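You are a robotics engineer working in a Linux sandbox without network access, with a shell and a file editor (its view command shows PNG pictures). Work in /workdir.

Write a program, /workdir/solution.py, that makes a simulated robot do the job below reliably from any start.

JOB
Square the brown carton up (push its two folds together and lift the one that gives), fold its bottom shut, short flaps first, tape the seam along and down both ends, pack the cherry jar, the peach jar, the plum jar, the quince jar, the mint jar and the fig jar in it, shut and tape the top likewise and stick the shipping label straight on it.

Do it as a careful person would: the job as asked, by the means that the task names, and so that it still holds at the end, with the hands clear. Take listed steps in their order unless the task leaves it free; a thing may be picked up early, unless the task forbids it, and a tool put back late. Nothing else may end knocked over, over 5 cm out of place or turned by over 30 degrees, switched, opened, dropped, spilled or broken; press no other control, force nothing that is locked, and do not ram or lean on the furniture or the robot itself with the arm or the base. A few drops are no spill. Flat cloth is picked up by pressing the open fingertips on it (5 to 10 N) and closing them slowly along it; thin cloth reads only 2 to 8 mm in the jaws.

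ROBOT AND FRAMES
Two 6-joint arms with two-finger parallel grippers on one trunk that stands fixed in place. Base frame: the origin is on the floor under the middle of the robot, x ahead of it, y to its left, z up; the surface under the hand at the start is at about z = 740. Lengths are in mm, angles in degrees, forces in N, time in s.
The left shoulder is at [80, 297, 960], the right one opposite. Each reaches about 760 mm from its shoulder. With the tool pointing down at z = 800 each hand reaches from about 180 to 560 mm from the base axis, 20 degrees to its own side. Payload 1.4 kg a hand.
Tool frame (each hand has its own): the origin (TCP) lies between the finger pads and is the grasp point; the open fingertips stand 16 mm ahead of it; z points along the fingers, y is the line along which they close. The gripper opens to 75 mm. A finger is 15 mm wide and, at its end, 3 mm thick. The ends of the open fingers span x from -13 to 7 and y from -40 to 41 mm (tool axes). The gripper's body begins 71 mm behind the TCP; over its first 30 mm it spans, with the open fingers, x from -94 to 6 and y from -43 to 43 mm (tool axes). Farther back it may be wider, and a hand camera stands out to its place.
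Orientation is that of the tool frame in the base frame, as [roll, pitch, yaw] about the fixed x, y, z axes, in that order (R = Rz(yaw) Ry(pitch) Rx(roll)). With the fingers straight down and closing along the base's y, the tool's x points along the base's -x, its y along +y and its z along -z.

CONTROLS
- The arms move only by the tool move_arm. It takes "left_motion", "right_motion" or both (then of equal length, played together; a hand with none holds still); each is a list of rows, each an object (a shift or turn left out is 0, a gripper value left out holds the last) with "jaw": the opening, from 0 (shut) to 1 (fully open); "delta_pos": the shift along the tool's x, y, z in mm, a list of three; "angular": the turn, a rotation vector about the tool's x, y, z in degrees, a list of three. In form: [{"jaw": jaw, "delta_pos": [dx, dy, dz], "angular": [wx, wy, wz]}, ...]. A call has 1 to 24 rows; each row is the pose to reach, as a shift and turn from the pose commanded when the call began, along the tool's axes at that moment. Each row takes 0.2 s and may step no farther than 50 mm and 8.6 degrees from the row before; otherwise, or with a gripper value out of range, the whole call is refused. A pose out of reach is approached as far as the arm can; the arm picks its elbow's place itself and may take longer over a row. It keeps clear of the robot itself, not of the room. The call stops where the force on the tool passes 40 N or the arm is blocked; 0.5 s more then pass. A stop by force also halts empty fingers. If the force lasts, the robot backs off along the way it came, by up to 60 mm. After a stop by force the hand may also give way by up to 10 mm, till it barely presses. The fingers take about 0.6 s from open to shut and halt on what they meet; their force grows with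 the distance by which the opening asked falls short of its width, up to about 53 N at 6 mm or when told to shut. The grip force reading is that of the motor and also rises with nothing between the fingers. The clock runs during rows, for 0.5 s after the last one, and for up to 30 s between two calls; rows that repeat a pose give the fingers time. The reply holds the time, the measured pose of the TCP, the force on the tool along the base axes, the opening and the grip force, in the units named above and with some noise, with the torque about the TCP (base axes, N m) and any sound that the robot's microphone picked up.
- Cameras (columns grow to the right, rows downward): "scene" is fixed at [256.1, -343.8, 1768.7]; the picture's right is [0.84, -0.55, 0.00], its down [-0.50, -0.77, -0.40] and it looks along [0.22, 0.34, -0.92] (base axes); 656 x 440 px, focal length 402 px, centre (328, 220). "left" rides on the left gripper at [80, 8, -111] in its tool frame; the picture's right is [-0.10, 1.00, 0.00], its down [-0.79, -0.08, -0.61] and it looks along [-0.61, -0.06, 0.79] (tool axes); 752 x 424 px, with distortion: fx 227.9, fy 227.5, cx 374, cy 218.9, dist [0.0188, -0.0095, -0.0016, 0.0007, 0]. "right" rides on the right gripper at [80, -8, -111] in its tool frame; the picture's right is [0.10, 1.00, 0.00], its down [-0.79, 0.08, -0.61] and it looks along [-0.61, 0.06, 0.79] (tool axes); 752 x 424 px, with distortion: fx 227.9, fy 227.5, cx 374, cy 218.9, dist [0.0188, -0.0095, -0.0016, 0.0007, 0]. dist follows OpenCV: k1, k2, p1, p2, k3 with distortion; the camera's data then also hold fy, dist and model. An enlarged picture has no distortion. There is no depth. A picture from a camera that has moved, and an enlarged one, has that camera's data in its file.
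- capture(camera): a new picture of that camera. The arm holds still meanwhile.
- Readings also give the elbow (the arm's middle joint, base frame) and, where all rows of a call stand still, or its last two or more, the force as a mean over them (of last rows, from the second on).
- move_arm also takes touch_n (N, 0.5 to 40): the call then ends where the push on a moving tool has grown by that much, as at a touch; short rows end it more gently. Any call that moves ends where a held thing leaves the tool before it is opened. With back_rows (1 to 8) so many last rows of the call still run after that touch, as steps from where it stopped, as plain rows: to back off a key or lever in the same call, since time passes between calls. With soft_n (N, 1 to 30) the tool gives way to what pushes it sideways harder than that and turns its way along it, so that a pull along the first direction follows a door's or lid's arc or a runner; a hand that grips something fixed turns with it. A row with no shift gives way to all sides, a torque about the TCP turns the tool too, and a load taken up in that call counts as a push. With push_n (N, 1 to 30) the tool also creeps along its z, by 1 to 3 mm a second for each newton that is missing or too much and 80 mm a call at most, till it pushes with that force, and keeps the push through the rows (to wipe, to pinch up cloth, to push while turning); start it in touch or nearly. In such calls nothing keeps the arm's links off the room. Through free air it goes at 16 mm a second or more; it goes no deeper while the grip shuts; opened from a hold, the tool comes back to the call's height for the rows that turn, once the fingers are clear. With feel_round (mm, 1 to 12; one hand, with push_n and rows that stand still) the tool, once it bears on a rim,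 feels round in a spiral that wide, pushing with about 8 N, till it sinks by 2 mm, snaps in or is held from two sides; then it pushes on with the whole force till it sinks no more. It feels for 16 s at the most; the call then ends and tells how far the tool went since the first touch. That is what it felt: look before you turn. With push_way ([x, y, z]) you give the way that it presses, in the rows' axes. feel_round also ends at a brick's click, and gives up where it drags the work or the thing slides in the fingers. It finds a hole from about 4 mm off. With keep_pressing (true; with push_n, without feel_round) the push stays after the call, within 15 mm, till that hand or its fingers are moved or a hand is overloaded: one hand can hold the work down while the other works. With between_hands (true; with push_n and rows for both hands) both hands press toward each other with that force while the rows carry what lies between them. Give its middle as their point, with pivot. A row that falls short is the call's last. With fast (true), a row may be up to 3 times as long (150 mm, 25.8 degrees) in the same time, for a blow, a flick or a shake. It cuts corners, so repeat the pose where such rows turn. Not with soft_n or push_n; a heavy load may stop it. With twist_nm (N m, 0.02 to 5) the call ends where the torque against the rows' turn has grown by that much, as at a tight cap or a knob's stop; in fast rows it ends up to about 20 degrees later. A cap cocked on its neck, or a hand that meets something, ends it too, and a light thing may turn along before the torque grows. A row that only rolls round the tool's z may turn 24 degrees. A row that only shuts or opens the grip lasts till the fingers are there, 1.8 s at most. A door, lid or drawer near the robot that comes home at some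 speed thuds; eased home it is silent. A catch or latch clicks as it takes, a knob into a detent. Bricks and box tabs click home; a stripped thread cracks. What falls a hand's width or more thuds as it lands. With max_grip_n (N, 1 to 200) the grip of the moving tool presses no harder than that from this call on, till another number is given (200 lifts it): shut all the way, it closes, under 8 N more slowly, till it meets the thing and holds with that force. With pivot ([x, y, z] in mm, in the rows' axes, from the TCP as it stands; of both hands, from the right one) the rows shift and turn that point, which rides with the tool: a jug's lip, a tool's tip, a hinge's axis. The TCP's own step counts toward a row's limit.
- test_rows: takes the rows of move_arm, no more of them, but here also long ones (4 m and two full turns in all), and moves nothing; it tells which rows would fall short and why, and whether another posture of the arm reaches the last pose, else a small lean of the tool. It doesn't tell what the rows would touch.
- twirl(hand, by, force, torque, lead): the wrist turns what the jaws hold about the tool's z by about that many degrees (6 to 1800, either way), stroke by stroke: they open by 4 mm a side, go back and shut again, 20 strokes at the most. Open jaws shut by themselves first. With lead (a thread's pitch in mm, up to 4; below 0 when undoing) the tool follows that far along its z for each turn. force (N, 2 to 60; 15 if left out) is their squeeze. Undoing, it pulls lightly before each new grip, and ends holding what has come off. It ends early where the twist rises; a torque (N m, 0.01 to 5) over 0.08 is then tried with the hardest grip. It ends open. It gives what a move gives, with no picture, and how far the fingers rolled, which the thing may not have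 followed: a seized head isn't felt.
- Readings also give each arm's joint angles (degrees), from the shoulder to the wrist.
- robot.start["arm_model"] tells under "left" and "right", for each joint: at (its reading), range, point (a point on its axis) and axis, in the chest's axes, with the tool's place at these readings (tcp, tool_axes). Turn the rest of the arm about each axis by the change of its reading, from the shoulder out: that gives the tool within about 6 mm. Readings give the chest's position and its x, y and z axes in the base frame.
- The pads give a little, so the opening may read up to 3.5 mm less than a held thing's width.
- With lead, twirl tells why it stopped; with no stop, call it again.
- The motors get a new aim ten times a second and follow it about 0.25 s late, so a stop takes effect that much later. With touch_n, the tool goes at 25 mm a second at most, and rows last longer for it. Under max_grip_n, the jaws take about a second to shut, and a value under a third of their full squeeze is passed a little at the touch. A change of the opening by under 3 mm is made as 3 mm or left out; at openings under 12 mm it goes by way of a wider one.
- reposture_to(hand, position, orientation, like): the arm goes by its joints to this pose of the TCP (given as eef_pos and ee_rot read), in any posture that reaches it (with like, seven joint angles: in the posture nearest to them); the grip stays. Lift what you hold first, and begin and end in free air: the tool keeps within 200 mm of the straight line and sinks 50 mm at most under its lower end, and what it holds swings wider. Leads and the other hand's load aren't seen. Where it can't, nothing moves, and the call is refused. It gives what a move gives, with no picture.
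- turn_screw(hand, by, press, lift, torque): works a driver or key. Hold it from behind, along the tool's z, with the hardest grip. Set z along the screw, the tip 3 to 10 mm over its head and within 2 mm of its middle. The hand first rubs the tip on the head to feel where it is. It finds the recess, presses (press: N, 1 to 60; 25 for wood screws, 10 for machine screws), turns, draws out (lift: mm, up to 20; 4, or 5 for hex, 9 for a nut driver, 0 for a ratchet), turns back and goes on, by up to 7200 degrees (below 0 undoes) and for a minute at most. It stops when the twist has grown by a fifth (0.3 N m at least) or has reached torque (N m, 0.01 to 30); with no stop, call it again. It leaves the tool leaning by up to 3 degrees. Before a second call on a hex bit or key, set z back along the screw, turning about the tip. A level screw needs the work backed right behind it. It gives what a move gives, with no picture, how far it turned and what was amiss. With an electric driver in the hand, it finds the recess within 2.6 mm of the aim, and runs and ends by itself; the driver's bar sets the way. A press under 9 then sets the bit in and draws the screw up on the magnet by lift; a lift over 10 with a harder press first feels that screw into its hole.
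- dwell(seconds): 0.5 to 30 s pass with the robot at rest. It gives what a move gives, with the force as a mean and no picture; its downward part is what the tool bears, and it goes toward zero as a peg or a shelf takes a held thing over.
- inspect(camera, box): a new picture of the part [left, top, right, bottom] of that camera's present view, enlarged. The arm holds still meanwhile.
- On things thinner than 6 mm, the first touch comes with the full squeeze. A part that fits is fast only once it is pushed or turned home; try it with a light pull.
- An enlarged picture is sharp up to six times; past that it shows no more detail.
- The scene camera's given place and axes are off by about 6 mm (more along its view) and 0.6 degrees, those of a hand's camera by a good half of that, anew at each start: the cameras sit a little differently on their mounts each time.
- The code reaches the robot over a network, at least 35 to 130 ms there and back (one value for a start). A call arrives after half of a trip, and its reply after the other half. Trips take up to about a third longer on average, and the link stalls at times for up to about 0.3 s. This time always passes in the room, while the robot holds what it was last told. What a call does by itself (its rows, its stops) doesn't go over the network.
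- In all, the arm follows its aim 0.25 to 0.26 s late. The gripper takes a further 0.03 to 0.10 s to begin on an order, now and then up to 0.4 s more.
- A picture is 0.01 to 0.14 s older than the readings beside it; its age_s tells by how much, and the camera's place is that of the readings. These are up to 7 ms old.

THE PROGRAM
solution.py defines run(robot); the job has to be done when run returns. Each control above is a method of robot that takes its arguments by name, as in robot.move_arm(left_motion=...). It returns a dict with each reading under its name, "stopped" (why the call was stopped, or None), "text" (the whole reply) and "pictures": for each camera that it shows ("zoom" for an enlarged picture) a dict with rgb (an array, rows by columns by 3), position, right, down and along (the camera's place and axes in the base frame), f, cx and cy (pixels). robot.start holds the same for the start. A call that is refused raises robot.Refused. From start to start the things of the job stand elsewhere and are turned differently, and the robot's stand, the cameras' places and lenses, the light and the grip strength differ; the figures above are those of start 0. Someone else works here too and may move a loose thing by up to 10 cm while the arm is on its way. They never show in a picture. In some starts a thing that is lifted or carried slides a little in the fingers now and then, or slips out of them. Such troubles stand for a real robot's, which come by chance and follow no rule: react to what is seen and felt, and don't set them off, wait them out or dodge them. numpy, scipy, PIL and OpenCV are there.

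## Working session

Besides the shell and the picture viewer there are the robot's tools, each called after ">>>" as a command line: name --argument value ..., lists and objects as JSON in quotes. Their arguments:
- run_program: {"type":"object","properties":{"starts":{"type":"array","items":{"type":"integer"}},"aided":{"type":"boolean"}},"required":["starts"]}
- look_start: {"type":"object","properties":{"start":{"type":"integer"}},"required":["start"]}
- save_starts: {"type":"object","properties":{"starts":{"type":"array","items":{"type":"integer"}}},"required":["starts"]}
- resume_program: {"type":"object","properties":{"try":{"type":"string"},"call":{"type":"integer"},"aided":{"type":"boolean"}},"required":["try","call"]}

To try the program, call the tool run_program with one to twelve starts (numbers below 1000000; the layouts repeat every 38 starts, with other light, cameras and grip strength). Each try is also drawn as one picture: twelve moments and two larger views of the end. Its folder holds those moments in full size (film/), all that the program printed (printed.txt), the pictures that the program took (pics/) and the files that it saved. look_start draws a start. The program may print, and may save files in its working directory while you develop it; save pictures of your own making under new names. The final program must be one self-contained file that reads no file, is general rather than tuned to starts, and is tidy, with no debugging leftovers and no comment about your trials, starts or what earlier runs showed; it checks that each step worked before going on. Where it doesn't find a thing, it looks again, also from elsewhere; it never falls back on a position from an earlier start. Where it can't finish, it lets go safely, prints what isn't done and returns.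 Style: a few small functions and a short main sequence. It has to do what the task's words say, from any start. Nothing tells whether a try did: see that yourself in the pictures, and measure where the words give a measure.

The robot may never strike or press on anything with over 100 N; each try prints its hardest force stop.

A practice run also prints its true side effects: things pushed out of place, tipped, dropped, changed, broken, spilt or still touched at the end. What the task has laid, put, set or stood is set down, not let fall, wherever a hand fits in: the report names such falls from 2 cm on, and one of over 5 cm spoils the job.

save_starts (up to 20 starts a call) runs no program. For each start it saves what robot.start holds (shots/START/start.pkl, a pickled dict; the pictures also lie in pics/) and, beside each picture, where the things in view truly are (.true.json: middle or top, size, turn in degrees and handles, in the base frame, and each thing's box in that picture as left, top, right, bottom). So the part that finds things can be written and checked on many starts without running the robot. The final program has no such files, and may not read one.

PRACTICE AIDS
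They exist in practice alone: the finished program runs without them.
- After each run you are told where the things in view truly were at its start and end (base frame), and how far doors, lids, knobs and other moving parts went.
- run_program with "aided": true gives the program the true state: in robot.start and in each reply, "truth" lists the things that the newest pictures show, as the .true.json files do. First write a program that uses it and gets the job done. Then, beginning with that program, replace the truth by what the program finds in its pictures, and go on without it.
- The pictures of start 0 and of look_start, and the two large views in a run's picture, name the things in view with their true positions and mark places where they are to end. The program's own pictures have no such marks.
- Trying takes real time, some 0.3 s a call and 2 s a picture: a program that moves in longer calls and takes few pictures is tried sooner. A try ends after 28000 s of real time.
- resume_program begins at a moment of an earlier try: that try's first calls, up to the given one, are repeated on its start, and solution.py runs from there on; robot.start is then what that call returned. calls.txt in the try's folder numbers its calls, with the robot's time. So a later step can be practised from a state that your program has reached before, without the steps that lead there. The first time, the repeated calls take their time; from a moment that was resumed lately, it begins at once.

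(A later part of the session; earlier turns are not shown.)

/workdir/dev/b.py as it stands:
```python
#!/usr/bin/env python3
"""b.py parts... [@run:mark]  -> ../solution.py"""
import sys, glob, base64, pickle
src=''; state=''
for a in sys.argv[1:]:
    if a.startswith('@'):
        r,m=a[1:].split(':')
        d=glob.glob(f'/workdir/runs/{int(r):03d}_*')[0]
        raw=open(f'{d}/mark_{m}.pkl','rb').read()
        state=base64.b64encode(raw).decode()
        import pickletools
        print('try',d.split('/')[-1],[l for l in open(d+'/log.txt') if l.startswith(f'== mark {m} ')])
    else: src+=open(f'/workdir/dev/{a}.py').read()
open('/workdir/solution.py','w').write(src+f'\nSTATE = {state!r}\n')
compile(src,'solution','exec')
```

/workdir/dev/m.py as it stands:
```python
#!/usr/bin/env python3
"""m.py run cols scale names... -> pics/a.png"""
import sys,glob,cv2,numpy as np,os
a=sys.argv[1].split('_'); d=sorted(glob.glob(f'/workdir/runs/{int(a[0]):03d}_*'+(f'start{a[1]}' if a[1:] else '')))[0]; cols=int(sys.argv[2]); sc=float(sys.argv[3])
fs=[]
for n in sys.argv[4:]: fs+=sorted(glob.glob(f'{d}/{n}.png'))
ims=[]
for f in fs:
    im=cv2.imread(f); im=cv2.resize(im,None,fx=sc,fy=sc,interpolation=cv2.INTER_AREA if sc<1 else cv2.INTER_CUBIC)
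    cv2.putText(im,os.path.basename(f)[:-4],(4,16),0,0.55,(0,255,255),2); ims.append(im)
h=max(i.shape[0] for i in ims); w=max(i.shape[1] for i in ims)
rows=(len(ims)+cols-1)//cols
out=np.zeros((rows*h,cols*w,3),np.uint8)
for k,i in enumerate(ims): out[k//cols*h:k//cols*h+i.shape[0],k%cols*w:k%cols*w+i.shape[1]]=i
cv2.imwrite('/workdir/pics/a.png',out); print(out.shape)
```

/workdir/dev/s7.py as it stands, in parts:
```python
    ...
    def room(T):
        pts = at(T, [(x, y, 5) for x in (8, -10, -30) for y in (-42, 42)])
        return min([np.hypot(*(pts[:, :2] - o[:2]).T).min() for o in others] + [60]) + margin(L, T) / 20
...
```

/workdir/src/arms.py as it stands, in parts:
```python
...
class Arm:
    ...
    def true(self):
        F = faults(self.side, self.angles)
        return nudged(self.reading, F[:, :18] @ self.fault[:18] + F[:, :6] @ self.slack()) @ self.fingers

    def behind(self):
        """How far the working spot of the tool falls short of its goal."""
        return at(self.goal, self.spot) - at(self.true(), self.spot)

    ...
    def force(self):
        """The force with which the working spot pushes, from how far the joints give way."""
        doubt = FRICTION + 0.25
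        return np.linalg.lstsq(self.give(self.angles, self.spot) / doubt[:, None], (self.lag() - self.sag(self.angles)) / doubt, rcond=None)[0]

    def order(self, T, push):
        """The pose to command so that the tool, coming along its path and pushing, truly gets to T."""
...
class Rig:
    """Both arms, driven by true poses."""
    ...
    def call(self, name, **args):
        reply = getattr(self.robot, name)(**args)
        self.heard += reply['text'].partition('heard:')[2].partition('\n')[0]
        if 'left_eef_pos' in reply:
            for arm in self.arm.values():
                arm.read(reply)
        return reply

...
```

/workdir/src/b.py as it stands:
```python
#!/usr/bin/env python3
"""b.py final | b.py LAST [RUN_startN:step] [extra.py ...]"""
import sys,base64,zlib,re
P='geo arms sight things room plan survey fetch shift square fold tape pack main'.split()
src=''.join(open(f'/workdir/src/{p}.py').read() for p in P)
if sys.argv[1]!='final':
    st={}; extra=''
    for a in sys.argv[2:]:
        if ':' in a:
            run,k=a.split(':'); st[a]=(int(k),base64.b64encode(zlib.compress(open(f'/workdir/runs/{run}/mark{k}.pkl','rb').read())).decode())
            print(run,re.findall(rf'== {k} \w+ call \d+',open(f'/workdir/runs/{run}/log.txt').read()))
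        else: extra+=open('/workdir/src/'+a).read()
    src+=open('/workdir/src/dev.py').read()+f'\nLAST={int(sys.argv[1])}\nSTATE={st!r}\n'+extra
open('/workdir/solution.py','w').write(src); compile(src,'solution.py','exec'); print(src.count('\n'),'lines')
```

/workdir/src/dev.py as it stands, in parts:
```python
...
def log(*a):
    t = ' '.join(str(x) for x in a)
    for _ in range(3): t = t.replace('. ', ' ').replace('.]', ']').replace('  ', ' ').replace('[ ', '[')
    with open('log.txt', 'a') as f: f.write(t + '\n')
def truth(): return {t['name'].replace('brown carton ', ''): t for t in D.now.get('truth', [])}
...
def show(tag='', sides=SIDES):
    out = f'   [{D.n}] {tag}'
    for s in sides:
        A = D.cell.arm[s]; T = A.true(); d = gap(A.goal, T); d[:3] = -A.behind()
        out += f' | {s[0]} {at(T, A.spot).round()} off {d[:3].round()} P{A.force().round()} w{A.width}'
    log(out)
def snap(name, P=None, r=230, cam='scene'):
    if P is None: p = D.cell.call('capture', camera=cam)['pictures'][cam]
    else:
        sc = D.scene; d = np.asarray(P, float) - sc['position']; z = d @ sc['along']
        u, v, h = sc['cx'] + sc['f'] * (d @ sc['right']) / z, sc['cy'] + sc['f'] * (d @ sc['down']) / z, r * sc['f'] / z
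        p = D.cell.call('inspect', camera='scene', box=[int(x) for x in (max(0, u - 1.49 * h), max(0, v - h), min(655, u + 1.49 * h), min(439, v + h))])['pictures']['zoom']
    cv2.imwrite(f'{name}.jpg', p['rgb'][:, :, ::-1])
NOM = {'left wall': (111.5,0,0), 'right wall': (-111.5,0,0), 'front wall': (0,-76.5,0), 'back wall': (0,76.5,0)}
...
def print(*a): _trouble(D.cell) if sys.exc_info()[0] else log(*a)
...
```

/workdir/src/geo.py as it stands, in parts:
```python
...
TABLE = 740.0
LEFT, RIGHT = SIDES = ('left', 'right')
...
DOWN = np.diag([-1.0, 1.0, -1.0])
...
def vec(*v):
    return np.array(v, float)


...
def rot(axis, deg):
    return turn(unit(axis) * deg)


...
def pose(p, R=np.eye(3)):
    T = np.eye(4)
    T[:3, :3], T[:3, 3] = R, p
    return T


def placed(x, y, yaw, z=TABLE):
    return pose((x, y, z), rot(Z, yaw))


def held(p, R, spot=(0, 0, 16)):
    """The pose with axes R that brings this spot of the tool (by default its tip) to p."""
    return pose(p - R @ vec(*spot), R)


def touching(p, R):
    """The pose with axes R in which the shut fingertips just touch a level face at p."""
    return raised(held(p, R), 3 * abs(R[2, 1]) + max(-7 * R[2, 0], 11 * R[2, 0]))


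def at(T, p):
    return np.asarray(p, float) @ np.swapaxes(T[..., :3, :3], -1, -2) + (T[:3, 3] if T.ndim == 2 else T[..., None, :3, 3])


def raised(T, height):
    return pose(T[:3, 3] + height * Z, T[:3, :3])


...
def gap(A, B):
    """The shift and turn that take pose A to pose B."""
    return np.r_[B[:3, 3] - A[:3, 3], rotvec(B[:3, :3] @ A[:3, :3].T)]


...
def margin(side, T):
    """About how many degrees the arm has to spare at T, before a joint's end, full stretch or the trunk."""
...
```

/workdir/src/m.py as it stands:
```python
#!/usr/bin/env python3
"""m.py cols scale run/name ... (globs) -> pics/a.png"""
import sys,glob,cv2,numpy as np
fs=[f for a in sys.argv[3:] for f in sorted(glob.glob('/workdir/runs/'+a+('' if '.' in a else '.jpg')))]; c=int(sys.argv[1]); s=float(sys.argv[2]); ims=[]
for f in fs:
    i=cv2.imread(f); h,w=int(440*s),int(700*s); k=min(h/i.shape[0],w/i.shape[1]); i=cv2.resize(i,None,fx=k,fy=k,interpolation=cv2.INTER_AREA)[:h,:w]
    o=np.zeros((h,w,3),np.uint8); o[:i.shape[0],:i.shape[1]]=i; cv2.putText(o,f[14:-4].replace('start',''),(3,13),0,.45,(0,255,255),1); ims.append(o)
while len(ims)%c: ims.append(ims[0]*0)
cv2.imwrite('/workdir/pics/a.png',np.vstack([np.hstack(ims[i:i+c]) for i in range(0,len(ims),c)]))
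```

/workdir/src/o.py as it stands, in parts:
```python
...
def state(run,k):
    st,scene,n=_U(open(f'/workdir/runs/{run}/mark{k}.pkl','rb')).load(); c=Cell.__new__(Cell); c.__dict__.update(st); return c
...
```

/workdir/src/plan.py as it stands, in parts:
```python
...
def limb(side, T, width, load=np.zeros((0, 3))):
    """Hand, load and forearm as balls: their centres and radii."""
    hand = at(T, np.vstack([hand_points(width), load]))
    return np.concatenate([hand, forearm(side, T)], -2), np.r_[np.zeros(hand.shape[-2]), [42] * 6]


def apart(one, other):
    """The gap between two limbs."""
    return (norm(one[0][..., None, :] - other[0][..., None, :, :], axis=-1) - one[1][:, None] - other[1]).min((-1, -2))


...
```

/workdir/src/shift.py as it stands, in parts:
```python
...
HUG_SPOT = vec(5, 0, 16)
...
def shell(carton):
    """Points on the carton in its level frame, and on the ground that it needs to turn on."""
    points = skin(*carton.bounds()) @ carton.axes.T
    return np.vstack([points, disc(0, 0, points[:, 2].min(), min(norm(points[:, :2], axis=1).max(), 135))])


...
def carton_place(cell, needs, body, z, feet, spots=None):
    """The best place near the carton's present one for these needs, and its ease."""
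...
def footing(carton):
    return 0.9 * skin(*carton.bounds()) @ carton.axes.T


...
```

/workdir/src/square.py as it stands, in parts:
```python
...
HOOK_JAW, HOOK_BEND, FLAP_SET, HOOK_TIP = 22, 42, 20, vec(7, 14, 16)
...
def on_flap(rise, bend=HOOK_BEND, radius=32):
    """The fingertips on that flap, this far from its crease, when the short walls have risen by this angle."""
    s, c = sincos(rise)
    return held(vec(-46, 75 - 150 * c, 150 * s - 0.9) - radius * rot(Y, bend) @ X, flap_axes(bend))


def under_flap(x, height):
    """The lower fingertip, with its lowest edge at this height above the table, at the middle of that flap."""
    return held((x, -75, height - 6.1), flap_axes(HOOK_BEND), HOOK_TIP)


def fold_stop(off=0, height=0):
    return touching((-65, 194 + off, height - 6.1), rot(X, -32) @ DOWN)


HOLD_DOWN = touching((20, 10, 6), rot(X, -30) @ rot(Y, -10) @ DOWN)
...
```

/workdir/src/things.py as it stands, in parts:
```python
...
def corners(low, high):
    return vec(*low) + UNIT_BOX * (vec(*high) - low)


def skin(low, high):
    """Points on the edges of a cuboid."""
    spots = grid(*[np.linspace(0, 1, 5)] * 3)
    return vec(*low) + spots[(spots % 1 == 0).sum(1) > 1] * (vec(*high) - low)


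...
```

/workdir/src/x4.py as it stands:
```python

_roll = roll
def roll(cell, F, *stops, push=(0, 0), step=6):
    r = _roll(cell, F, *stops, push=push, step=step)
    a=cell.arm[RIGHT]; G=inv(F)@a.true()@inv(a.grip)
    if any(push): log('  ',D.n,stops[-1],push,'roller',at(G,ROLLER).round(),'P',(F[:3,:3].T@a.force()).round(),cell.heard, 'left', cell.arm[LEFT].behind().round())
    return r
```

View /workdir/pics/a.png

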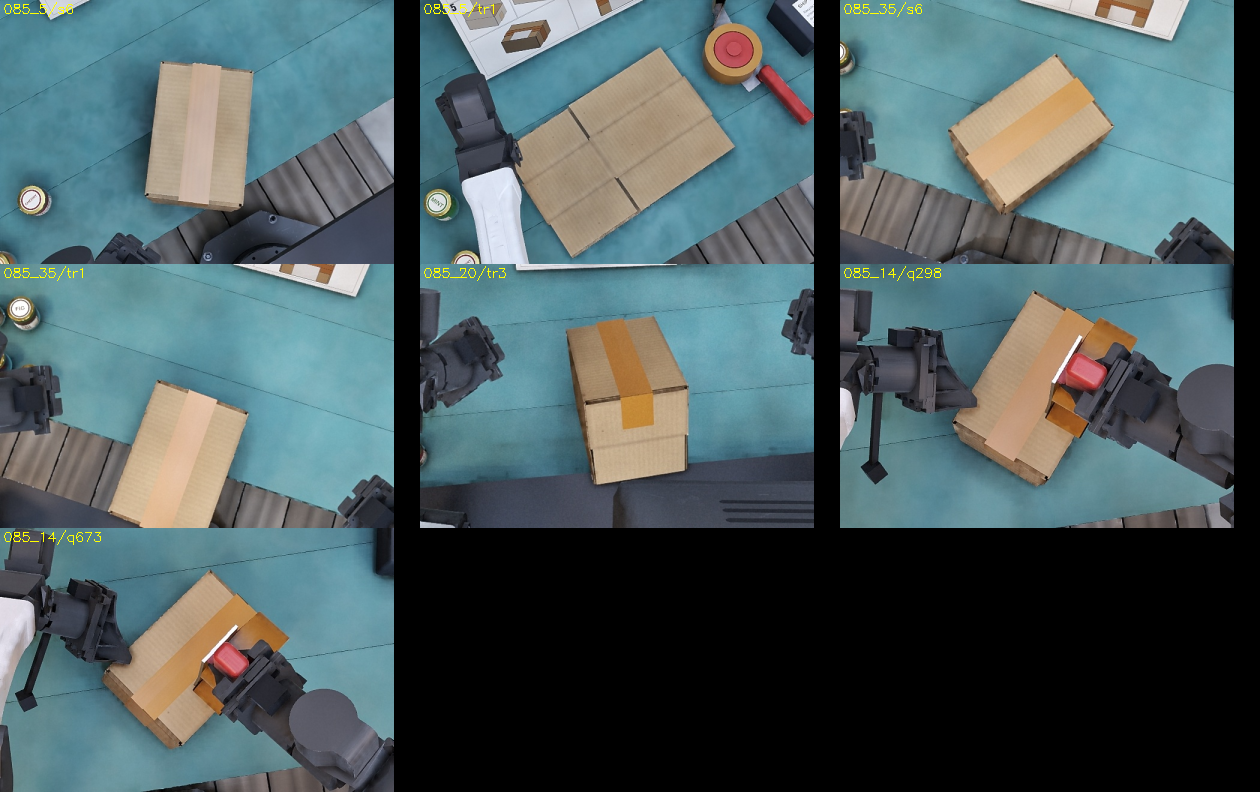

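```bash
cd /workdir/src && cat > x8.py <<'E'

TRIES=1
def tbox():
    t = truth()
    if 'brown carton' in t: t['front wall'] = t['brown carton']
    ks = [k for k in NOM if k in t]
    a = np.array([NOM[k] for k in ks], float); b = np.array([t[k]['pivot' if 'flap' in k else 'centre'] for k in ks])
    Rm = Rotation.align_vectors(b - b.mean(0), a - a.mean(0))[0].as_matrix()
    return pose(b.mean(0) - Rm @ a.mean(0), Rm)
_mv = Rig.move
def _m(self, paths, *a, **k):
    names = [f.name for f in traceback.extract_stack()]
    if 'both' in names and len(paths[LEFT]) > 20:
        n = len(paths[LEFT]); B0 = None
        for lo, hi in zip([0] + list(range(n - 21, n, 4)), list(range(n - 21, n, 4)) + [n]):
            _mv(self, {s: p[lo:hi] for s, p in paths.items()}, *a, **dict(k, push=k['push'] if lo == 0 else None))
            snap(f'm{D.n:04d}', vec(*self.room.carton.state[:2], 830), 260); B = tbox()
            if B0 is None: B0, H0 = B, {s: self.arm[s].true() for s in SIDES}
            low = at(B, corners((-113,-78,-48),(113,78,121)))[:, 2].min() - TABLE
            log(f'  [{D.n}] box', B[:3, 3].round(), 'turned', gap(B0, B)[3:].round(), 'low %.0f' % low, *[f'| {s[0]} turned {gap(H0[s], A.true())[3:].round()} in box {at(inv(B), at(A.true(), HUG_SPOT)).round()} off {-A.behind().round()} P{A.force().round()}' for s, A in self.arm.items()])
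    else: _mv(self, paths, *a, **k)
Rig.move = _m
E
./b.py 7 085_start35:7 085_start14:7 085_start5:7 x8.py
```

```text
085_start35 ['== 7 turn_over call 311']
085_start14 ['== 7 turn_over call 314']
085_start5 ['== 7 turn_over call 318']
1985 lines
```

>>> resume_program --try "085_start35" --call 311 --aided true

```text
start 35: the program ran to its end; ended at 715 s after 53 calls; force stops 0; side effects: none; picture: runs/086_start35/film.png
truly, at the start (base frame, mm): brown carton middle [426.0, 64.0, 742.0], turned -71.0 degrees; cherry jar middle [578.0, 305.0, 770.0], turned -104.0 degrees; brown carton inside top [389.0, 51.0, 818.0], turned -71.0 degrees; peach jar middle [342.0, 344.0, 770.0], turned 15.0 degrees; plum jar middle [462.0, 274.0, 770.0], turned -93.0 degrees; quince jar middle [594.0, 395.0, 770.0], turned 3.0 degrees; mint jar middle [627.0, 211.0, 770.0], turned -112.0 degrees; fig jar middle [382.0, 244.0, 770.0], turned -151.0 degrees; shipping label middle [552.0, -469.0, 815.0], turned -84.0 degrees; brown carton front bottom flap middle [347.0, 36.0, 742.0], turned to 0.0 degrees (shut 90.0, open 0.0); brown carton left bottom flap middle [339.0, 71.0, 748.0], turned to 0.0 degrees (shut 90.0, open 0.0); brown carton back bottom flap middle [396.0, -106.0, 751.0], turned to 0.0 degrees (shut 90.0, open 0.0); brown carton left wall middle [415.0, 97.0, 748.0], turned to 2.0 degrees (shut 90.0, open 0.0); brown carton back wall middle [475.0, -78.0, 751.0], turned to 178.0 degrees (shut 90.0, open 0.0); brown carton left top flap middle [490.0, 123.0, 748.0], turned to 0.0 degrees (shut 90.0, open 0.0); brown carton front top flap middle [506.0, 91.0, 742.0], turned to 0.0 degrees (shut 90.0, open 0.0)
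truly, at the end (base frame, mm): brown carton middle [383.0, 122.0, 787.0], turned 1.0 degrees; cherry jar middle [335.0, 503.0, 770.0], turned -52.0 degrees; brown carton inside top [384.0, 46.0, 748.0], turned 1.0 degrees; peach jar middle [342.0, 344.0, 770.0], turned 15.0 degrees; plum jar middle [355.0, 425.0, 770.0], turned -124.0 degrees; quince jar middle [441.0, 474.0, 770.0], turned -43.0 degrees; mint jar middle [394.0, 549.0, 770.0], turned -143.0 degrees; fig jar middle [461.0, 408.0, 770.0], turned -62.0 degrees; shipping label middle [552.0, -469.0, 815.0], turned -84.0 degrees; brown carton front top flap middle [383.0, 123.0, 871.0], turned to -0.2 degrees (shut 90.0, open 0.0); brown carton left top flap middle [273.0, 45.0, 867.0], turned to 0.7 degrees (shut 90.0, open 0.0); brown carton back top flap middle [385.0, -30.0, 872.0], turned to 1.0 degrees (shut 90.0, open 0.0); brown carton left wall middle [272.0, 44.0, 788.0], turned to 90.0 degrees (shut 90.0, open 0.0); brown carton right top flap middle [496.0, 47.0, 867.0], turned to 0.4 degrees (shut 90.0, open 0.0); brown carton back wall middle [385.0, -31.0, 788.0], turned to 90.0 degrees (shut 90.0, open 0.0); brown carton left bottom flap middle [310.0, 45.0, 746.0], turned to 89.9 degrees (shut 90.0, open 0.0)
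truly, parts that move: brown carton front bottom flap turns from 90 (shut) to 0 (open) degrees: 0 at the start, -0.8 to 90.5 on the way, 90.2 at the end; brown carton left bottom flap turns from 90 (shut) to 0 (open) degrees: 0 at the start, 0 to 137 on the way, 89.9 at the end; brown carton back bottom flap turns from 90 (shut) to 0 (open) degrees: 0 at the start, -41.1 to 90.5 on the way, 89.9 at the end; brown carton left wall turns from 90 (shut) to 0 (open) degrees: 2 at the start, 2 to 135 on the way, 90 at the end; brown carton back wall turns from 90 (shut) to 0 (open) degrees: 178 at the start, 45 to 178 on the way, 90 at the end; brown carton left top flap turns from 90 (shut) to 0 (open) degrees: 0 at the start, -1.2 to 0.7 on the way, 0.7 at the end; brown carton front top flap turns from 90 (shut) to 0 (open) degrees: 0 at the start, -2.4 to 1.1 on the way, -0.2 at the end; brown carton back top flap turns from 90 (shut) to 0 (open) degrees: 0 at the start, -5.2 to 3.3 on the way, 1 at the end
```

```bash
cd /workdir/src; cat /workdir/runs/086_start35/log.txt | cut -c1-230; sed -n 312,335p /workdir/runs/085_start35/calls.txt | cut -c1-200
```

```text
== 7 turn_over call 311 t 0
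 shift ['left', 'right'] to [435 40] 0 ease 14
 [319] box [428 43 866] turned [0 0 0] low 3 | l turned [0 0 0] in box [5 -73 5] off [-9 -4 -6] P[1 -10 3] | r turned [0 0 0] in box [3 89 5] off [6 -5 -1] P[-5 11 2]
 [321] box [422 47 900] turned [-4 17 -4] low 6 | l turned [1 17 1] in box [3 -74 -1] off [-4 0 -4] P[-5 -7 8] | r turned [1 19 0] in box [4 89 5] off [3 -2 0] P[-6 8 5]
 [323] box [412 48 917] turned [-5 35 -5] low 9 | l turned [1 35 1] in box [2 -74 -2] off [-4 1 -3] P[-2 -9 7] | r turned [1 37 -0] in box [4 90 6] off [2 -2 -1] P[-3 11 3]
 [325] box [403 47 916] turned [-5 52 -6] low 9 | l turned [2 53 1] in box [1 -75 -1] off [-3 1 -2] P[-1 -11 5] | r turned [1 56 -0] in box [4 89 5] off [0 -2 -0] P[-2 12 3]
 [327] box [394 47 896] turned [-5 69 -6] low 4 | l turned [2 71 2] in box [0 -75 -1] off [-3 1 -1] P[1 -11 5] | r turned [1 74 -0] in box [4 89 4] off [-1 -2 -0] P[-0 11 4]
 [329] box [385 47 858] turned [-7 88 -6] low -1 | l turned [2 86 -0] in box [0 -75 -1] off [-2 2 -2] P[2 -10 5] | r turned [1 91 1] in box [3 89 4] off [-1 -2 2] P[0 12 2]
 [331] box [387 46 855] turned [-6 90 -6] low -0 | l turned [2 88 -1] in box [-1 -75 1] off [-1 1 1] P[3 -13 0] | r turned [2 90 1] in box [3 89 5] off [-1 -2 1] P[2 16 -0]
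 shift ['left', 'right'] to [435 40] 0 ease 12
 [345] box [436 45 855] turned [0 0 0] low 1 | l turned [0 0 0] in box [1 -74 2] off [-5 -2 -4] P[-5 -7 4] | r turned [0 0 0] in box [0 89 2] off [3 -3 -0] P[-3 12 1]
 [347] box [426 47 869] turned [-2 17 -0] low 3 | l turned [0 19 1] in box [-2 -74 3] off [-5 -0 -3] P[-5 -7 8] | r turned [1 18 -1] in box [0 89 2] off [4 -2 1] P[-5 9 4]
 [349] box [416 47 867] turned [-3 35 -1] low 4 | l turned [0 37 2] in box [-1 -74 5] off [-6 1 -3] P[-2 -9 6] | r turned [1 36 -1] in box [1 89 2] off [3 -2 0] P[-3 11 3]
 [351] box [405 47 853] turned [-3 52 -2] low 2 | l turned [0 55 2] in box [-1 -75 6] off [-5 1 -2] P[-0 -10 6] | r turned [1 55 -1] in box [1 89 1] off [2 -1 -1] P[-2 12 3]
 [353] box [393 47 824] turned [-4 71 -3] low -1 | l turned [1 73 2] in box [-1 -75 6] off [-5 2 -2] P[1 -12 4] | r turned [0 73 -1] in box [1 89 1] off [0 -1 -1] P[-1 11 3]
 [355] box [384 45 788] turned [-2 90 -3] low -0 | l turned [0 89 0] in box [0 -75 8] off [-2 -1 4] P[1 -11 2] | r turned [-0 90 -0] in box [1 89 2] off [-0 -4 -0] P[-0 13 3]
 [357] box [383 45 788] turned [-2 90 -3] low -1 | l turned [-0 90 -0] in box [0 -75 7] off [-3 -1 7] P[3 -15 -3] | r turned [0 90 -0] in box [0 89 2] off [-1 -4 2] P[2 17 -1]
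 [364] s7 est [385 33 -0 90 0 0 0 0] [90 2 0 -2 4] true [384 46 787] az 1 up 1.00 btf:1 bw:90 ftf:-0 lbf:90 ltf:1 lw:90 rtf:0
== 8 end call 364 t 714
312 631.1 s move_arm
313 636.6 s move_arm
314 636.7 s capture
315 636.9 s capture
316 638.5 s move_arm
317 640.0 s move_arm
318 646.0 s move_arm
319 651.4 s move_arm
320 654.2 s move_arm
321 655.9 s move_arm
322 657.4 s move_arm
323 661.5 s move_arm
324 666.0 s move_arm
325 666.1 s capture
326 666.3 s capture
327 673.7 s move_arm
328 673.8 s capture
329 677.1 s move_arm
330 685.4 s move_arm
331 685.5 s capture
332 688.2 s move_arm
333 696.3 s inspect
334 697.7 s move_arm
335 699.1 s move_arm
```

```bash
cd /workdir/src && ./e <<'E'
sub('arms', """        last, rows = {s: self.arm[s].told for s in paths}, []
""", """        last, rows = {s: self.arm[s].told for s in paths}, []
        ramps = {s: np.array([self.arm[s].push @ path[0][:3, :3], pushes[s] @ path[-1][:3, :3]]) for s, path in paths.items()}
""")
sub('arms', "self.arm[s].order(goals[s], (1 - share) * self.arm[s].push + share * pushes[s])", "self.arm[s].order(goals[s], goals[s][:3, :3] @ ((1 - share, share) @ ramps[s]))")
sub('shift', "4 + 8 * np.sin(np.pi * share) - height", "6 + 16 * np.sin(np.pi * share) ** 0.5 - height")
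sub('shift', "*[raised(F, 4) for F in path]", "*[raised(F, 6) for F in path]")
E
cat > x2.py <<'E'

_go = Rig.move
def _m(self, paths, *a, **k):
    names = [f.name for f in traceback.extract_stack()]
    w = [f for f in traceback.extract_stack() if f.name in WATCH]
    if not w or 'travel' in names or 'confirm' in names: return _go(self, paths, *a, **k)
    paths = {s: [p] if isinstance(p, np.ndarray) else list(p) for s, p in paths.items()}; n = max(map(len, paths.values()))
    p0 = {s: self.arm[s].push for s in paths}; chunk = CHUNK if w[-1].name in SPLIT else 999
    for lo in range(0, n, chunk):
        hi = min(lo + chunk, n); kk = dict(k)
        if k.get('push'): kk['push'] = {s: p0[s] + (np.asarray(v) - p0[s]) * hi / n for s, v in k['push'].items()}
        _go(self, {s: p[lo:hi] or p[-1:] for s, p in paths.items()}, *a, **kk)
        tag = f'{w[-1].name[:6]}:{w[-1].lineno}'
        if w[-1].name in HAND and list(paths) == [RIGHT]:
            cv2.imwrite(f'h{D.n:04d}.jpg', self.call('inspect', camera='right', box=[290, 130, 480, 260])['pictures']['zoom']['rgb'][:, :, ::-1])
        if w[-1].name in SNAP:
            snap(f'm{D.n:04d}', vec(*self.room.carton.state[:2], 800)); t = truth()
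            tag += ' ' + ' '.join(sorted(''.join(w[0] for w in k.split()) + ':%.0f' % v['now'] for k, v in t.items() if 'now' in v and 1.0 < abs(v['now']) < 177 and abs(v['now'] - 2) > .5))
            if 'brown carton' in t: tag += f" fw{np.round(t['brown carton']['centre'])}"
        show(tag, SIDES if w[-1].name in SPLIT else list(paths))
Rig.move = _m
WATCH = SNAP = HAND = SPLIT = (); CHUNK = 3
E
echo "TRIES=1; WATCH=SNAP=SPLIT=('open_tube',); CHUNK=3" > x4.py; ./b.py 3 085_start26:3 085_start31:3 x2.py x4.py; for s in 26 31; do sed -n '/== 3/,$p' /workdir/runs/085_start$s/log.txt | cut -c1-200 | head -9; done
```

```text
085_start26 ['== 3 square_up call 89']
085_start31 ['== 3 square_up call 110']
1987 lines
== 3 square_up call 89 t 190
 shift ['left', 'right'] to [435 160] 38 ease 18
 at [456 144 51] ease 10
 [140] STOP stopped in row 14 (right hand): the force on the tool passed its limit at 40 N (the r []
TROUBLE 1 stopped in row 14 (right hand): the force on the t check:322 < open_tube:1461 < square_up:1488
 [142] | l [391 248 746] off [-0 -0 -0] P[-0 -1 -1] w0.0 | r [410 31 915] off [-0 -0 -0] P[0 0 -1] w2.6
 [143] tr1 est [480 60 8 178 0 0 0 0] [178 0 0 0 0] bbf:-20 bw:160 fbf:-1 lbf:1 ltf:-1 lw:20 rbf:-0
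 at [472 82 13] ease 14
TROUBLE 2 the flap is not in the fingers hook_flap:1442 < square_up:1488
== 3 square_up call 110 t 235
 at [530 -33 10] ease 18
 [147] STOP stopped in row 14 (right hand): the force on the tool passed its limit at 40 N (the r []
TROUBLE 1 stopped in row 14 (right hand): the force on the t check:322 < open_tube:1461 < square_up:1488
 [149] | l [420 149 749] off [-0 -0 -0] P[-0 -0 -0] w0.0 | r [431 -71 902] off [-0 -0 -0] P[-1 0 1] w2.7
 [150] tr1 est [510 -40 8 178 0 0 0 0] [0] bbf:-20 bw:177 fbf:-0 lbf:0 lw:3 rbf:0 rw:3
 [154] heard: thud
 at [499 -27 3] ease 15
TROUBLE 2 the flap is not in the fingers hook_flap:1442 < square_up:1488
```

>>> resume_program --try "085_start26" --call 89 --aided true

```text
start 26: the program ran to its end; ended at 288 s after 72 calls; force stops 1, the hardest at 40 N; side effects: post carton back bottom is still touched; post carton left bottom is still touched; picture: runs/087_start26/film.png
truly, at the start (base frame, mm): brown carton middle [404.0, 137.0, 742.0], turned -6.0 degrees; cherry jar middle [219.0, 383.0, 770.0], turned -173.0 degrees; brown carton inside top [400.0, 97.0, 818.0], turned -6.0 degrees; peach jar middle [452.0, 282.0, 770.0], turned -17.0 degrees; plum jar middle [504.0, 387.0, 770.0], turned 65.0 degrees; quince jar middle [395.0, 496.0, 770.0], turned 178.0 degrees; mint jar middle [281.0, 467.0, 770.0], turned -178.0 degrees; fig jar middle [552.0, 299.0, 770.0], turned 111.0 degrees; shipping label middle [389.0, -399.0, 815.0], turned -102.0 degrees; brown carton left bottom flap middle [361.0, 61.0, 748.0], turned to 0.0 degrees (shut 90.0, open 0.0); brown carton left wall middle [369.0, 140.0, 748.0], turned to 2.0 degrees (shut 90.0, open 0.0); brown carton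 front bottom flap middle [396.0, 53.0, 742.0], turned to 0.0 degrees (shut 90.0, open 0.0); brown carton left top flap middle [377.0, 220.0, 748.0], turned to 0.0 degrees (shut 90.0, open 0.0); brown carton front top flap middle [413.0, 220.0, 742.0], turned to 0.0 degrees (shut 90.0, open 0.0); brown carton back bottom flap middle [545.0, 39.0, 751.0], turned to 0.0 degrees (shut 90.0, open 0.0); brown carton back wall middle [553.0, 122.0, 751.0], turned to 178.0 degrees (shut 90.0, open 0.0)
truly, at the end (base frame, mm): brown carton middle [452.0, 157.0, 810.0], turned -83.0 degrees; brown carton inside top [439.0, 179.0, 892.0], turned -83.0 degrees; peach jar middle [311.0, 534.0, 770.0], turned 28.0 degrees; plum jar middle [461.0, 433.0, 770.0], turned -2.0 degrees; quince jar middle [395.0, 496.0, 770.0], turned 178.0 degrees; mint jar middle [281.0, 467.0, 770.0], turned -178.0 degrees; fig jar middle [383.0, 578.0, 770.0], turned -162.0 degrees; shipping label middle [389.0, -399.0, 815.0], turned -102.0 degrees; brown carton back bottom flap middle [402.0, 19.0, 900.0], turned to -23.1 degrees (shut 90.0, open 0.0); brown carton right bottom flap middle [401.0, -21.0, 889.0], turned to -0.0 degrees (shut 90.0, open 0.0); brown carton left bottom flap middle [374.0, 190.0, 832.0], turned to 0.7 degrees (shut 90.0, open 0.0); brown carton back wall middle [474.0, 17.0, 859.0], turned to 177.9 degrees (shut 90.0, open 0.0); brown carton left wall middle [450.0, 193.0, 806.0], turned to 2.1 degrees (shut 90.0, open 0.0); brown carton front bottom flap middle [373.0, 155.0, 837.0], turned to -0.4 degrees (shut 90.0, open 0.0); brown carton left top flap middle [525.0, 195.0, 780.0], turned to -1.3 degrees (shut 90.0, open 0.0); brown carton front top flap middle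 [531.0, 160.0, 783.0], turned to 1.3 degrees (shut 90.0, open 0.0)
truly, parts that move: brown carton left bottom flap turns from 90 (shut) to 0 (open) degrees: 0 at the start, 0 to 0.7 on the way, 0.7 at the end; brown carton left wall turns from 90 (shut) to 0 (open) degrees: 2 at the start, 2 to 10.3 on the way, 2.1 at the end; brown carton front bottom flap turns from 90 (shut) to 0 (open) degrees: 0 at the start, -0.4 to 0.1 on the way, -0.4 at the end; brown carton left top flap turns from 90 (shut) to 0 (open) degrees: 0 at the start, -1.3 to 0 on the way, -1.3 at the end; brown carton front top flap turns from 90 (shut) to 0 (open) degrees: 0 at the start, 0 to 1.3 on the way, 1.3 at the end; brown carton back bottom flap turns from 90 (shut) to 0 (open) degrees: 0 at the start, -42.4 to 0.6 on the way, -23.1 at the end; brown carton back wall turns from 90 (shut) to 0 (open) degrees: 178 at the start, 169.7 to 178 on the way, 177.9 at the end; brown carton back top flap turns from 90 (shut) to 0 (open) degrees: 0 at the start, -0.3 to 0.7 on the way, -0.3 at the end
```

```bash
cd /workdir/src && grep -v "^ at" /workdir/runs/087_start26/log.txt | cut -c1-230; ./m.py 4 0.45 '087_start26/m*'
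```

```text
== 3 square_up call 89 t 0
 shift ['left', 'right'] to [435 160] 38 ease 18
 [135] open_t:1454 bbf:-39 fw[424 171 746] | l [277 229 1069] off [-2 0 1] P[-1 -0 2] w0.0 | r [444 8 783] off [1 9 8] P[-2 -5 3] w2.6
 [137] open_t:1454 bbf:-38 fw[468 133 748] | l [277 229 1069] off [-2 -0 1] P[-1 -0 1] w0.0 | r [422 -19 785] off [4 6 10] P[-2 -2 -0] w2.6
 [140] open_t:1458 bbf:-38 fw[469 133 748] | l [391 243 746] off [1 -3 0] P[0 -1 -1] w0.0 | r [422 -20 785] off [4 5 10] P[-1 -1 -1] w2.6
 [142] open_t:1458 bbf:-38 fw[469 133 748] | l [391 243 746] off [1 -3 1] P[0 -1 -8] w0.0 | r [422 -20 785] off [4 6 10] P[-0 -1 -2] w2.6
 [144] open_t:1460 bbf:-38 bw:177 lw:3 fw[467 146 751] | l [391 243 746] off [1 -3 1] P[0 -1 -8] w0.0 | r [422 -10 787] off [5 9 12] P[3 4 -6] w2.6
 [146] open_t:1461 bbf:-31 bw:176 lw:4 fw[461 151 766] | l [391 243 746] off [1 -3 1] P[0 -2 -9] w0.0 | r [421 -5 808] off [4 11 10] P[-3 0 1] w2.6
 [148] open_t:1461 bbf:-28 bw:176 lw:4 fw[457 151 775] | l [391 243 746] off [1 -3 1] P[0 -2 -9] w0.0 | r [416 -4 824] off [0 6 3] P[-6 -0 5] w2.6
 [150] open_t:1461 bbf:-25 bw:173 lw:7 fw[454 151 778] | l [391 243 746] off [1 -3 1] P[0 -2 -10] w0.0 | r [413 -2 841] off [-1 -1 -2] P[-4 3 3] w2.6
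 [152] open_t:1462 bbf:-23 bw:170 lw:10 fw[451 151 785] | l [391 243 746] off [1 -3 1] P[0 -2 -10] w0.0 | r [410 7 868] off [-2 -17 -8] P[-2 8 1] w2.6
 [154] open_t:1462 bbf:-23 bw:171 ltf:-1 lw:9 fw[451 153 795] | l [392 244 746] off [2 -2 1] P[-0 -3 -12] w0.0 | r [407 18 888] off [-1 -37 -12] P[5 15 -7] w2.7
 [156] open_t:1462 bbf:-24 ltf:-1 fw[452 155 806] | l [392 245 746] off [2 -1 1] P[-0 -4 -12] w0.0 | r [401 26 897] off [-2 -65 -18] P[6 22 -9] w2.9
 [157] STOP stopped in row 3 (right hand): the force on the tool passed its limit at 40 N (the re []
TROUBLE 1 stopped in row 3 (right hand): the force on the to check:323 < open_tube:1462 < square_up:1489
 [159] | l [393 247 746] off [-0 -0 -0] P[0 -0 -1] w0.0 | r [404 26 907] off [-0 -0 -0] P[-0 0 0] w2.6
 [160] tr1 est [480 60 8 178 0 0 0 0] [178 0 0 0 0] bbf:-23 bw:178 fbf:-0 lbf:1 ltf:-1 lw:2 rbf:-0
FAILED Trouble('square_up') attempt:1838
 [160] | l [393 247 746] off [-0 -0 -0] P[0 -0 -1] w0.0 | r [404 26 907] off [-0 -0 -0] P[-0 0 0] w2.6
 [161] fail est [480 60 8 178 0 0 0 0] [178 0 0 0 0] bbf:-23 bw:178 fbf:-0 lbf:1 ltf:-1 lw:2 rbf:-0
```

View /workdir/pics/a.png

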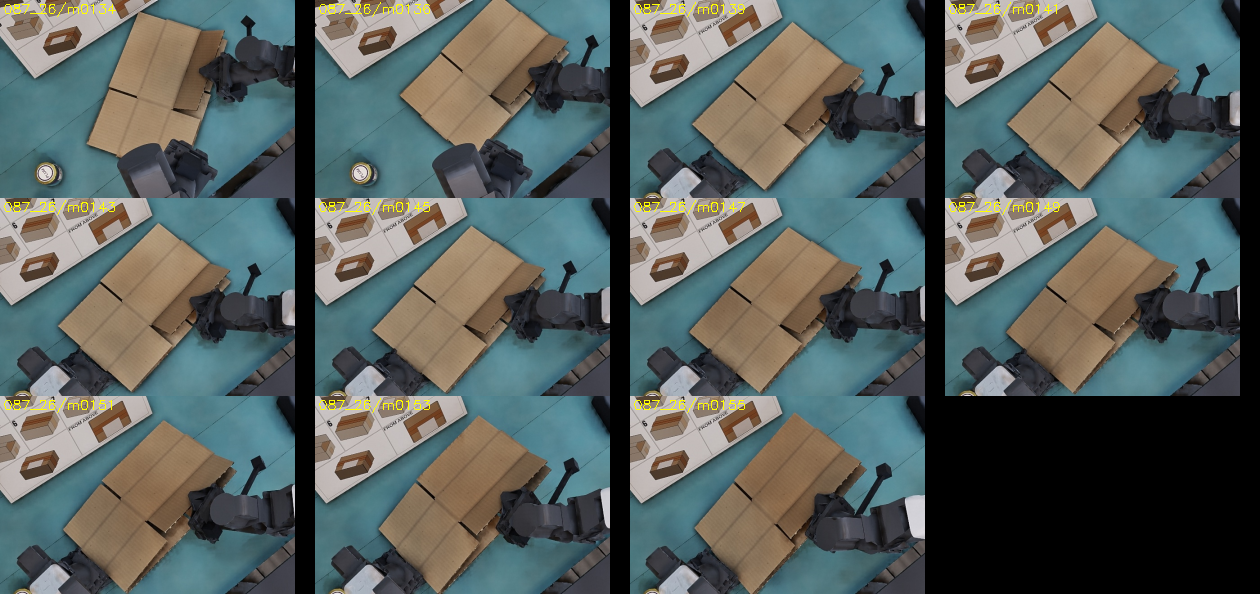

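```bash
cd /workdir/src && ./e <<'E'
sub('square', "HOOK_JAW, HOOK_BEND, FLAP_SET, HOOK_TIP = 22, 42, 20, vec(7, 14, 16)", "HOOK_Y, HOOK_JAW, HOOK_BEND, FLAP_SET, HOOK_TIP = -140, 22, 42, 20, vec(7, 14, 16)")
sub('square', "vec(-46, 75 - 150 * c, 150 * s - 0.9)", "vec(-46, HOOK_Y + 150 * (1 - c), 150 * s - 0.9)")
sub('square', "held((x, -75, height - 6.1)", "held((x, HOOK_Y, height - 6.1)")
sub('square', "at the middle of that flap", "at that flap")
sub('square', "touching((20, 10, 6)", "touching((20, -25, 6)")
E
cat > t25.py <<'E'
from o import *
import o
for run in ('085_start26','085_start31','085_start0','085_start14'):
    c=state(run,3); carton=c.room.carton; c.room.kept=[]
    for hy in (-75,-140):
      o.HOOK_Y=hy
      out=[]
      for lowb in (42,25,15,8):
        prof=lambda r: np.interp(r,(2,20,50,90),(42,lowb,lowb,42))
        needs=[(RIGHT,on_flap(r,prof(r))) for r in (2,10,20,35,50,90,120,140)]+[(LEFT, fold_stop()), (LEFT, fold_stop(25, 40))]
        place,ease=carton_place(c,needs,np.vstack([shell(carton), skin((-121, 180, 40), (121, 320, 150))]),746,footing(carton))
        F=placed(*place,746.1)
        out.append(f'{lowb}:{place.round()} {ease:.0f} m{margin(RIGHT,F@np.array([n[1] for n in needs[:8]])).round()}')
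      needs=[(LEFT, HOLD_DOWN), (RIGHT, under_flap(-145, 0)), (RIGHT, under_flap(-145, 40)), (RIGHT, on_flap(2))]
      print(run,hy,*out[1:3],'hook',carton_place(c,needs,shell(carton),746,footing(carton)))
E
python3 t25.py
```

```text
085_start26 -75 25:[480.  60.   8.] 20 m[34. 28. 20. 21. 20. 28. 24. 23.] 15:[480. -20. -15.] 8 m[23. 14.  8.  9. 12. 36. 25. 12.] hook (array([435. , 160. ,  37.5]), np.float64(17.826992397948896))
085_start26 -140 25:[495.  60.   0.] 16 m[32. 28. 16. 22. 22. 34. 34. 31.] 15:[495.  40. -15.] 7 m[22. 14.  7.  9. 11. 35. 26. 14.] hook (array([435. , 160. ,  37.5]), np.float64(17.826992397948896))
085_start31 -75 25:[495. -20.  -8.] 19 m[30. 24. 19. 20. 21. 37. 33. 24.] 15:[480. -20. -15.] 8 m[23. 14.  8.  9. 12. 36. 25. 12.] hook (array([510. , -20. ,   7.5]), np.float64(17.859925599960604))
085_start31 -140 25:[495. -20.  22.] 17 m[17. 18. 20. 23. 22. 37. 32. 27.] 15:[495. -20.  30.] 6 m[ 7. 10.  6. 10. 14. 29. 34. 27.] hook (array([510.,   0.,  15.]), np.float64(17.63969592784818))
085_start0 -75 25:[495. -20.  -8.] 19 m[30. 24. 19. 20. 21. 37. 33. 24.] 15:[495. -20. -15.] 8 m[28. 19.  8. 14. 17. 41. 23.  9.] hook (array([510. ,   0. ,   7.5]), np.float64(17.859925599960604))
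085_start0 -140 25:[480. -20.  22.] 17 m[17. 19. 17. 20. 19. 37. 27. 22.] 15:[495. -20.  30.] 6 m[ 7. 10.  6. 10. 14. 29. 34. 27.] hook (array([510. ,  40. ,   7.5]), np.float64(17.859925599960604))
085_start14 -75 25:[510. -20.  -8.] 18 m[35. 29. 22. 25. 26. 42. 32. 22.] 15:[495. -20. -15.] 8 m[28. 19.  8. 14. 17. 41. 23.  9.] hook (array([480.,  40.,  15.]), np.float64(17.859925599960604))
085_start14 -140 25:[525. -60.  15.] 16 m[20. 21. 18. 23. 23. 40. 42. 38.] 15:[480.  40.  38.] 7 m[ 7. 10. 11. 15. 18. 28. 32. 24.] hook (array([480. ,  20. ,  22.5]), np.float64(17.859925599960604))
```

```bash
cd /workdir/src && ./e <<'E'
sub('square', '''def under_flap(''', '''def lifting(rise):
    """The same with the hand nearly level, so that the upper wall is kept level by the fingers' faces and not by their friction."""
    return on_flap(rise, np.interp(rise, (2, 17, 60, 100), (HOOK_BEND, FLAP_SET, FLAP_SET, HOOK_BEND)))


def under_flap(''')
sub('square', "[(RIGHT, on_flap(rise)) for rise in (2, 45, 90, 120, 140)]", "[(RIGHT, lifting(rise)) for rise in (2, 17, 45, 90, 120, 140)]")
sub('square', "shifted @ on_flap(rise) for rise in range(5, 31, 3)", "shifted @ lifting(rise) for rise in range(5, 31, 3)")
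sub('square', "shifted @ on_flap(rise) for rise in range(35, 106, 5)", "shifted @ lifting(rise) for rise in range(35, 106, 5)")
E
./b.py 3 085_start26:3 085_start31:3 x2.py x4.py
```

```text
085_start26 ['== 3 square_up call 89']
085_start31 ['== 3 square_up call 110']
1992 lines
```

>>> resume_program --try "085_start26" --call 89 --aided true

```text
start 26: the program ran to its end; ended at 289 s after 60 calls; force stops 0; side effects: none; picture: runs/088_start26/film.png
truly, at the start (base frame, mm): brown carton middle [404.0, 137.0, 742.0], turned -6.0 degrees; cherry jar middle [219.0, 383.0, 770.0], turned -173.0 degrees; brown carton inside top [400.0, 97.0, 818.0], turned -6.0 degrees; peach jar middle [452.0, 282.0, 770.0], turned -17.0 degrees; plum jar middle [504.0, 387.0, 770.0], turned 65.0 degrees; quince jar middle [395.0, 496.0, 770.0], turned 178.0 degrees; mint jar middle [281.0, 467.0, 770.0], turned -178.0 degrees; fig jar middle [552.0, 299.0, 770.0], turned 111.0 degrees; shipping label middle [389.0, -399.0, 815.0], turned -102.0 degrees; brown carton left bottom flap middle [361.0, 61.0, 748.0], turned to 0.0 degrees (shut 90.0, open 0.0); brown carton left wall middle [369.0, 140.0, 748.0], turned to 2.0 degrees (shut 90.0, open 0.0); brown carton front bottom flap middle [396.0, 53.0, 742.0], turned to 0.0 degrees (shut 90.0, open 0.0); brown carton left top flap middle [377.0, 220.0, 748.0], turned to 0.0 degrees (shut 90.0, open 0.0); brown carton front top flap middle [413.0, 220.0, 742.0], turned to 0.0 degrees (shut 90.0, open 0.0); brown carton back bottom flap middle [545.0, 39.0, 751.0], turned to 0.0 degrees (shut 90.0, open 0.0); brown carton back wall middle [553.0, 122.0, 751.0], turned to 178.0 degrees (shut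 90.0, open 0.0)
truly, at the end (base frame, mm): brown carton middle [382.0, 198.0, 742.0], turned -39.0 degrees; cherry jar middle [219.0, 383.0, 770.0], turned -173.0 degrees; brown carton inside top [357.0, 167.0, 818.0], turned -39.0 degrees; peach jar middle [311.0, 534.0, 770.0], turned 28.0 degrees; plum jar middle [461.0, 433.0, 770.0], turned -2.0 degrees; quince jar middle [395.0, 496.0, 770.0], turned 178.0 degrees; mint jar middle [281.0, 467.0, 770.0], turned -178.0 degrees; fig jar middle [383.0, 578.0, 770.0], turned -162.0 degrees; shipping label middle [389.0, -399.0, 815.0], turned -102.0 degrees; brown carton right bottom flap middle [475.0, 19.0, 744.0], turned to -0.1 degrees (shut 90.0, open 0.0); brown carton back bottom flap middle [446.0, 38.0, 759.0], turned to -12.5 degrees (shut 90.0, open 0.0); brown carton back wall middle [498.0, 103.0, 751.0], turned to 178.0 degrees (shut 90.0, open 0.0); brown carton back top flap middle [551.0, 168.0, 751.0], turned to 0.3 degrees (shut 90.0, open 0.0); brown carton right wall middle [526.0, 80.0, 744.0], turned to 2.0 degrees (shut 90.0, open 0.0); brown carton front top flap middle [435.0, 262.0, 742.0], turned to 0.2 degrees (shut 90.0, open 0.0); brown carton right top flap middle [576.0, 142.0, 744.0], turned to 0.1 degrees (shut 90.0, open 0.0)
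truly, parts that move: brown carton left bottom flap turns from 90 (shut) to 0 (open) degrees: 0 at the start, 0 to 0.4 on the way, 0.3 at the end; brown carton left wall turns from 90 (shut) to 0 (open) degrees: 2 at the start, 2 to 2 on the way, 2 at the end; brown carton front bottom flap turns from 90 (shut) to 0 (open) degrees: 0 at the start, 0 to 0.1 on the way, 0.1 at the end; brown carton left top flap turns from 90 (shut) to 0 (open) degrees: 0 at the start, 0 to 0 on the way, 0 at the end; brown carton front top flap turns from 90 (shut) to 0 (open) degrees: 0 at the start, 0 to 0.2 on the way, 0.2 at the end; brown carton back bottom flap turns from 90 (shut) to 0 (open) degrees: 0 at the start, -35.9 to 0.6 on the way, -12.5 at the end; brown carton back wall turns from 90 (shut) to 0 (open) degrees: 178 at the start, 178 to 178 on the way, 178 at the end; brown carton back top flap turns from 90 (shut) to 0 (open) degrees: 0 at the start, 0 to 0.7 on the way, 0.3 at the end
```

```bash
cd /workdir/src && grep -v "^ at" /workdir/runs/088_start26/log.txt | sed -E 's/\| l \[[^]]*\] off/| l/' | cut -c1-200
```

```text
== 3 square_up call 89 t 0
 shift ['left', 'right'] to [435 160] 38 ease 18
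 shift ['left', 'right'] to [435 160] 38 ease 18
TROUBLE 1 the flap is not in the fingers hook_flap:1448 < square_up:1494
 [147] | l [4 -0 1] P[-3 3 6] w0.0 | r [493 8 781] off [5 4 7] P[-1 1 -1] w0.0
 [148] tr1 est [445 158 43 178 0 0 0 0] [178 0 0 0 0] bbf:-12 btf:0 bw:178 ftf:0 lw:2 rbf:-0 rtf:0 rw:2
FAILED Trouble('square_up') attempt:1843
 [148] | l [4 -0 1] P[-3 3 6] w0.0 | r [493 8 781] off [5 4 7] P[-1 1 -1] w0.0
 [149] fail est [445 158 43 178 0 0 0 0] [178 0 0 0 0] bbf:-12 btf:0 bw:178 ftf:0 lw:2 rbf:-0 rtf:0 rw:2
```

```bash
cd /workdir/src && cat > t25.py <<'E'
from o import *
import o
F=placed(490,0,8,746.1)
for hy,dy,dx in ((-75,10,20),(-110,-30,20),(-110,-55,25),(-110,-80,30),(-140,-80,30),(-140,-110,30)):
    o.HOOK_Y=hy
    out=[]
    for lean in (-10,5):
        H=touching((dx,dy,6),rot(X,-30)@rot(Y,lean)@DOWN)
        out.append((round(float(margin(LEFT,F@H))),[round(float(apart(limb(LEFT,F@H,0),limb(RIGHT,F@T,22)))) for T in (under_flap(-145,40),under_flap(-116,4),on_flap(2))]))
    print(hy,dy,dx,out)
E
python3 t25.py
```

```text
-75 10 20 [(34, [94, 73, 60]), (11, [127, 109, 85])]
-110 -30 20 [(28, [91, 69, 55]), (-5, [124, 107, 81])]
-110 -55 25 [(21, [78, 61, 35]), (-11, [116, 99, 66])]
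-110 -80 30 [(13, [67, 56, 22]), (-17, [109, 98, 58])]
-140 -80 30 [(13, [85, 67, 41]), (-17, [122, 105, 73])]
-140 -110 30 [(0, [67, 56, 22]), (-22, [109, 98, 58])]
```

```bash
cd /workdir/src && ./e <<'E'
sub('square', "= -140, 22, 42, 20", "= -80, 22, 42, 20")
sub('square', "touching((20, -25, 6), rot(X, -30) @ rot(Y, -10)", "touching((20, -5, 6), rot(X, -30) @ rot(Y, -7)")
E
./b.py 3 085_start26:3 085_start31:3 x2.py x4.py
```

```text
085_start26 ['== 3 square_up call 89']
085_start31 ['== 3 square_up call 110']
1992 lines
```

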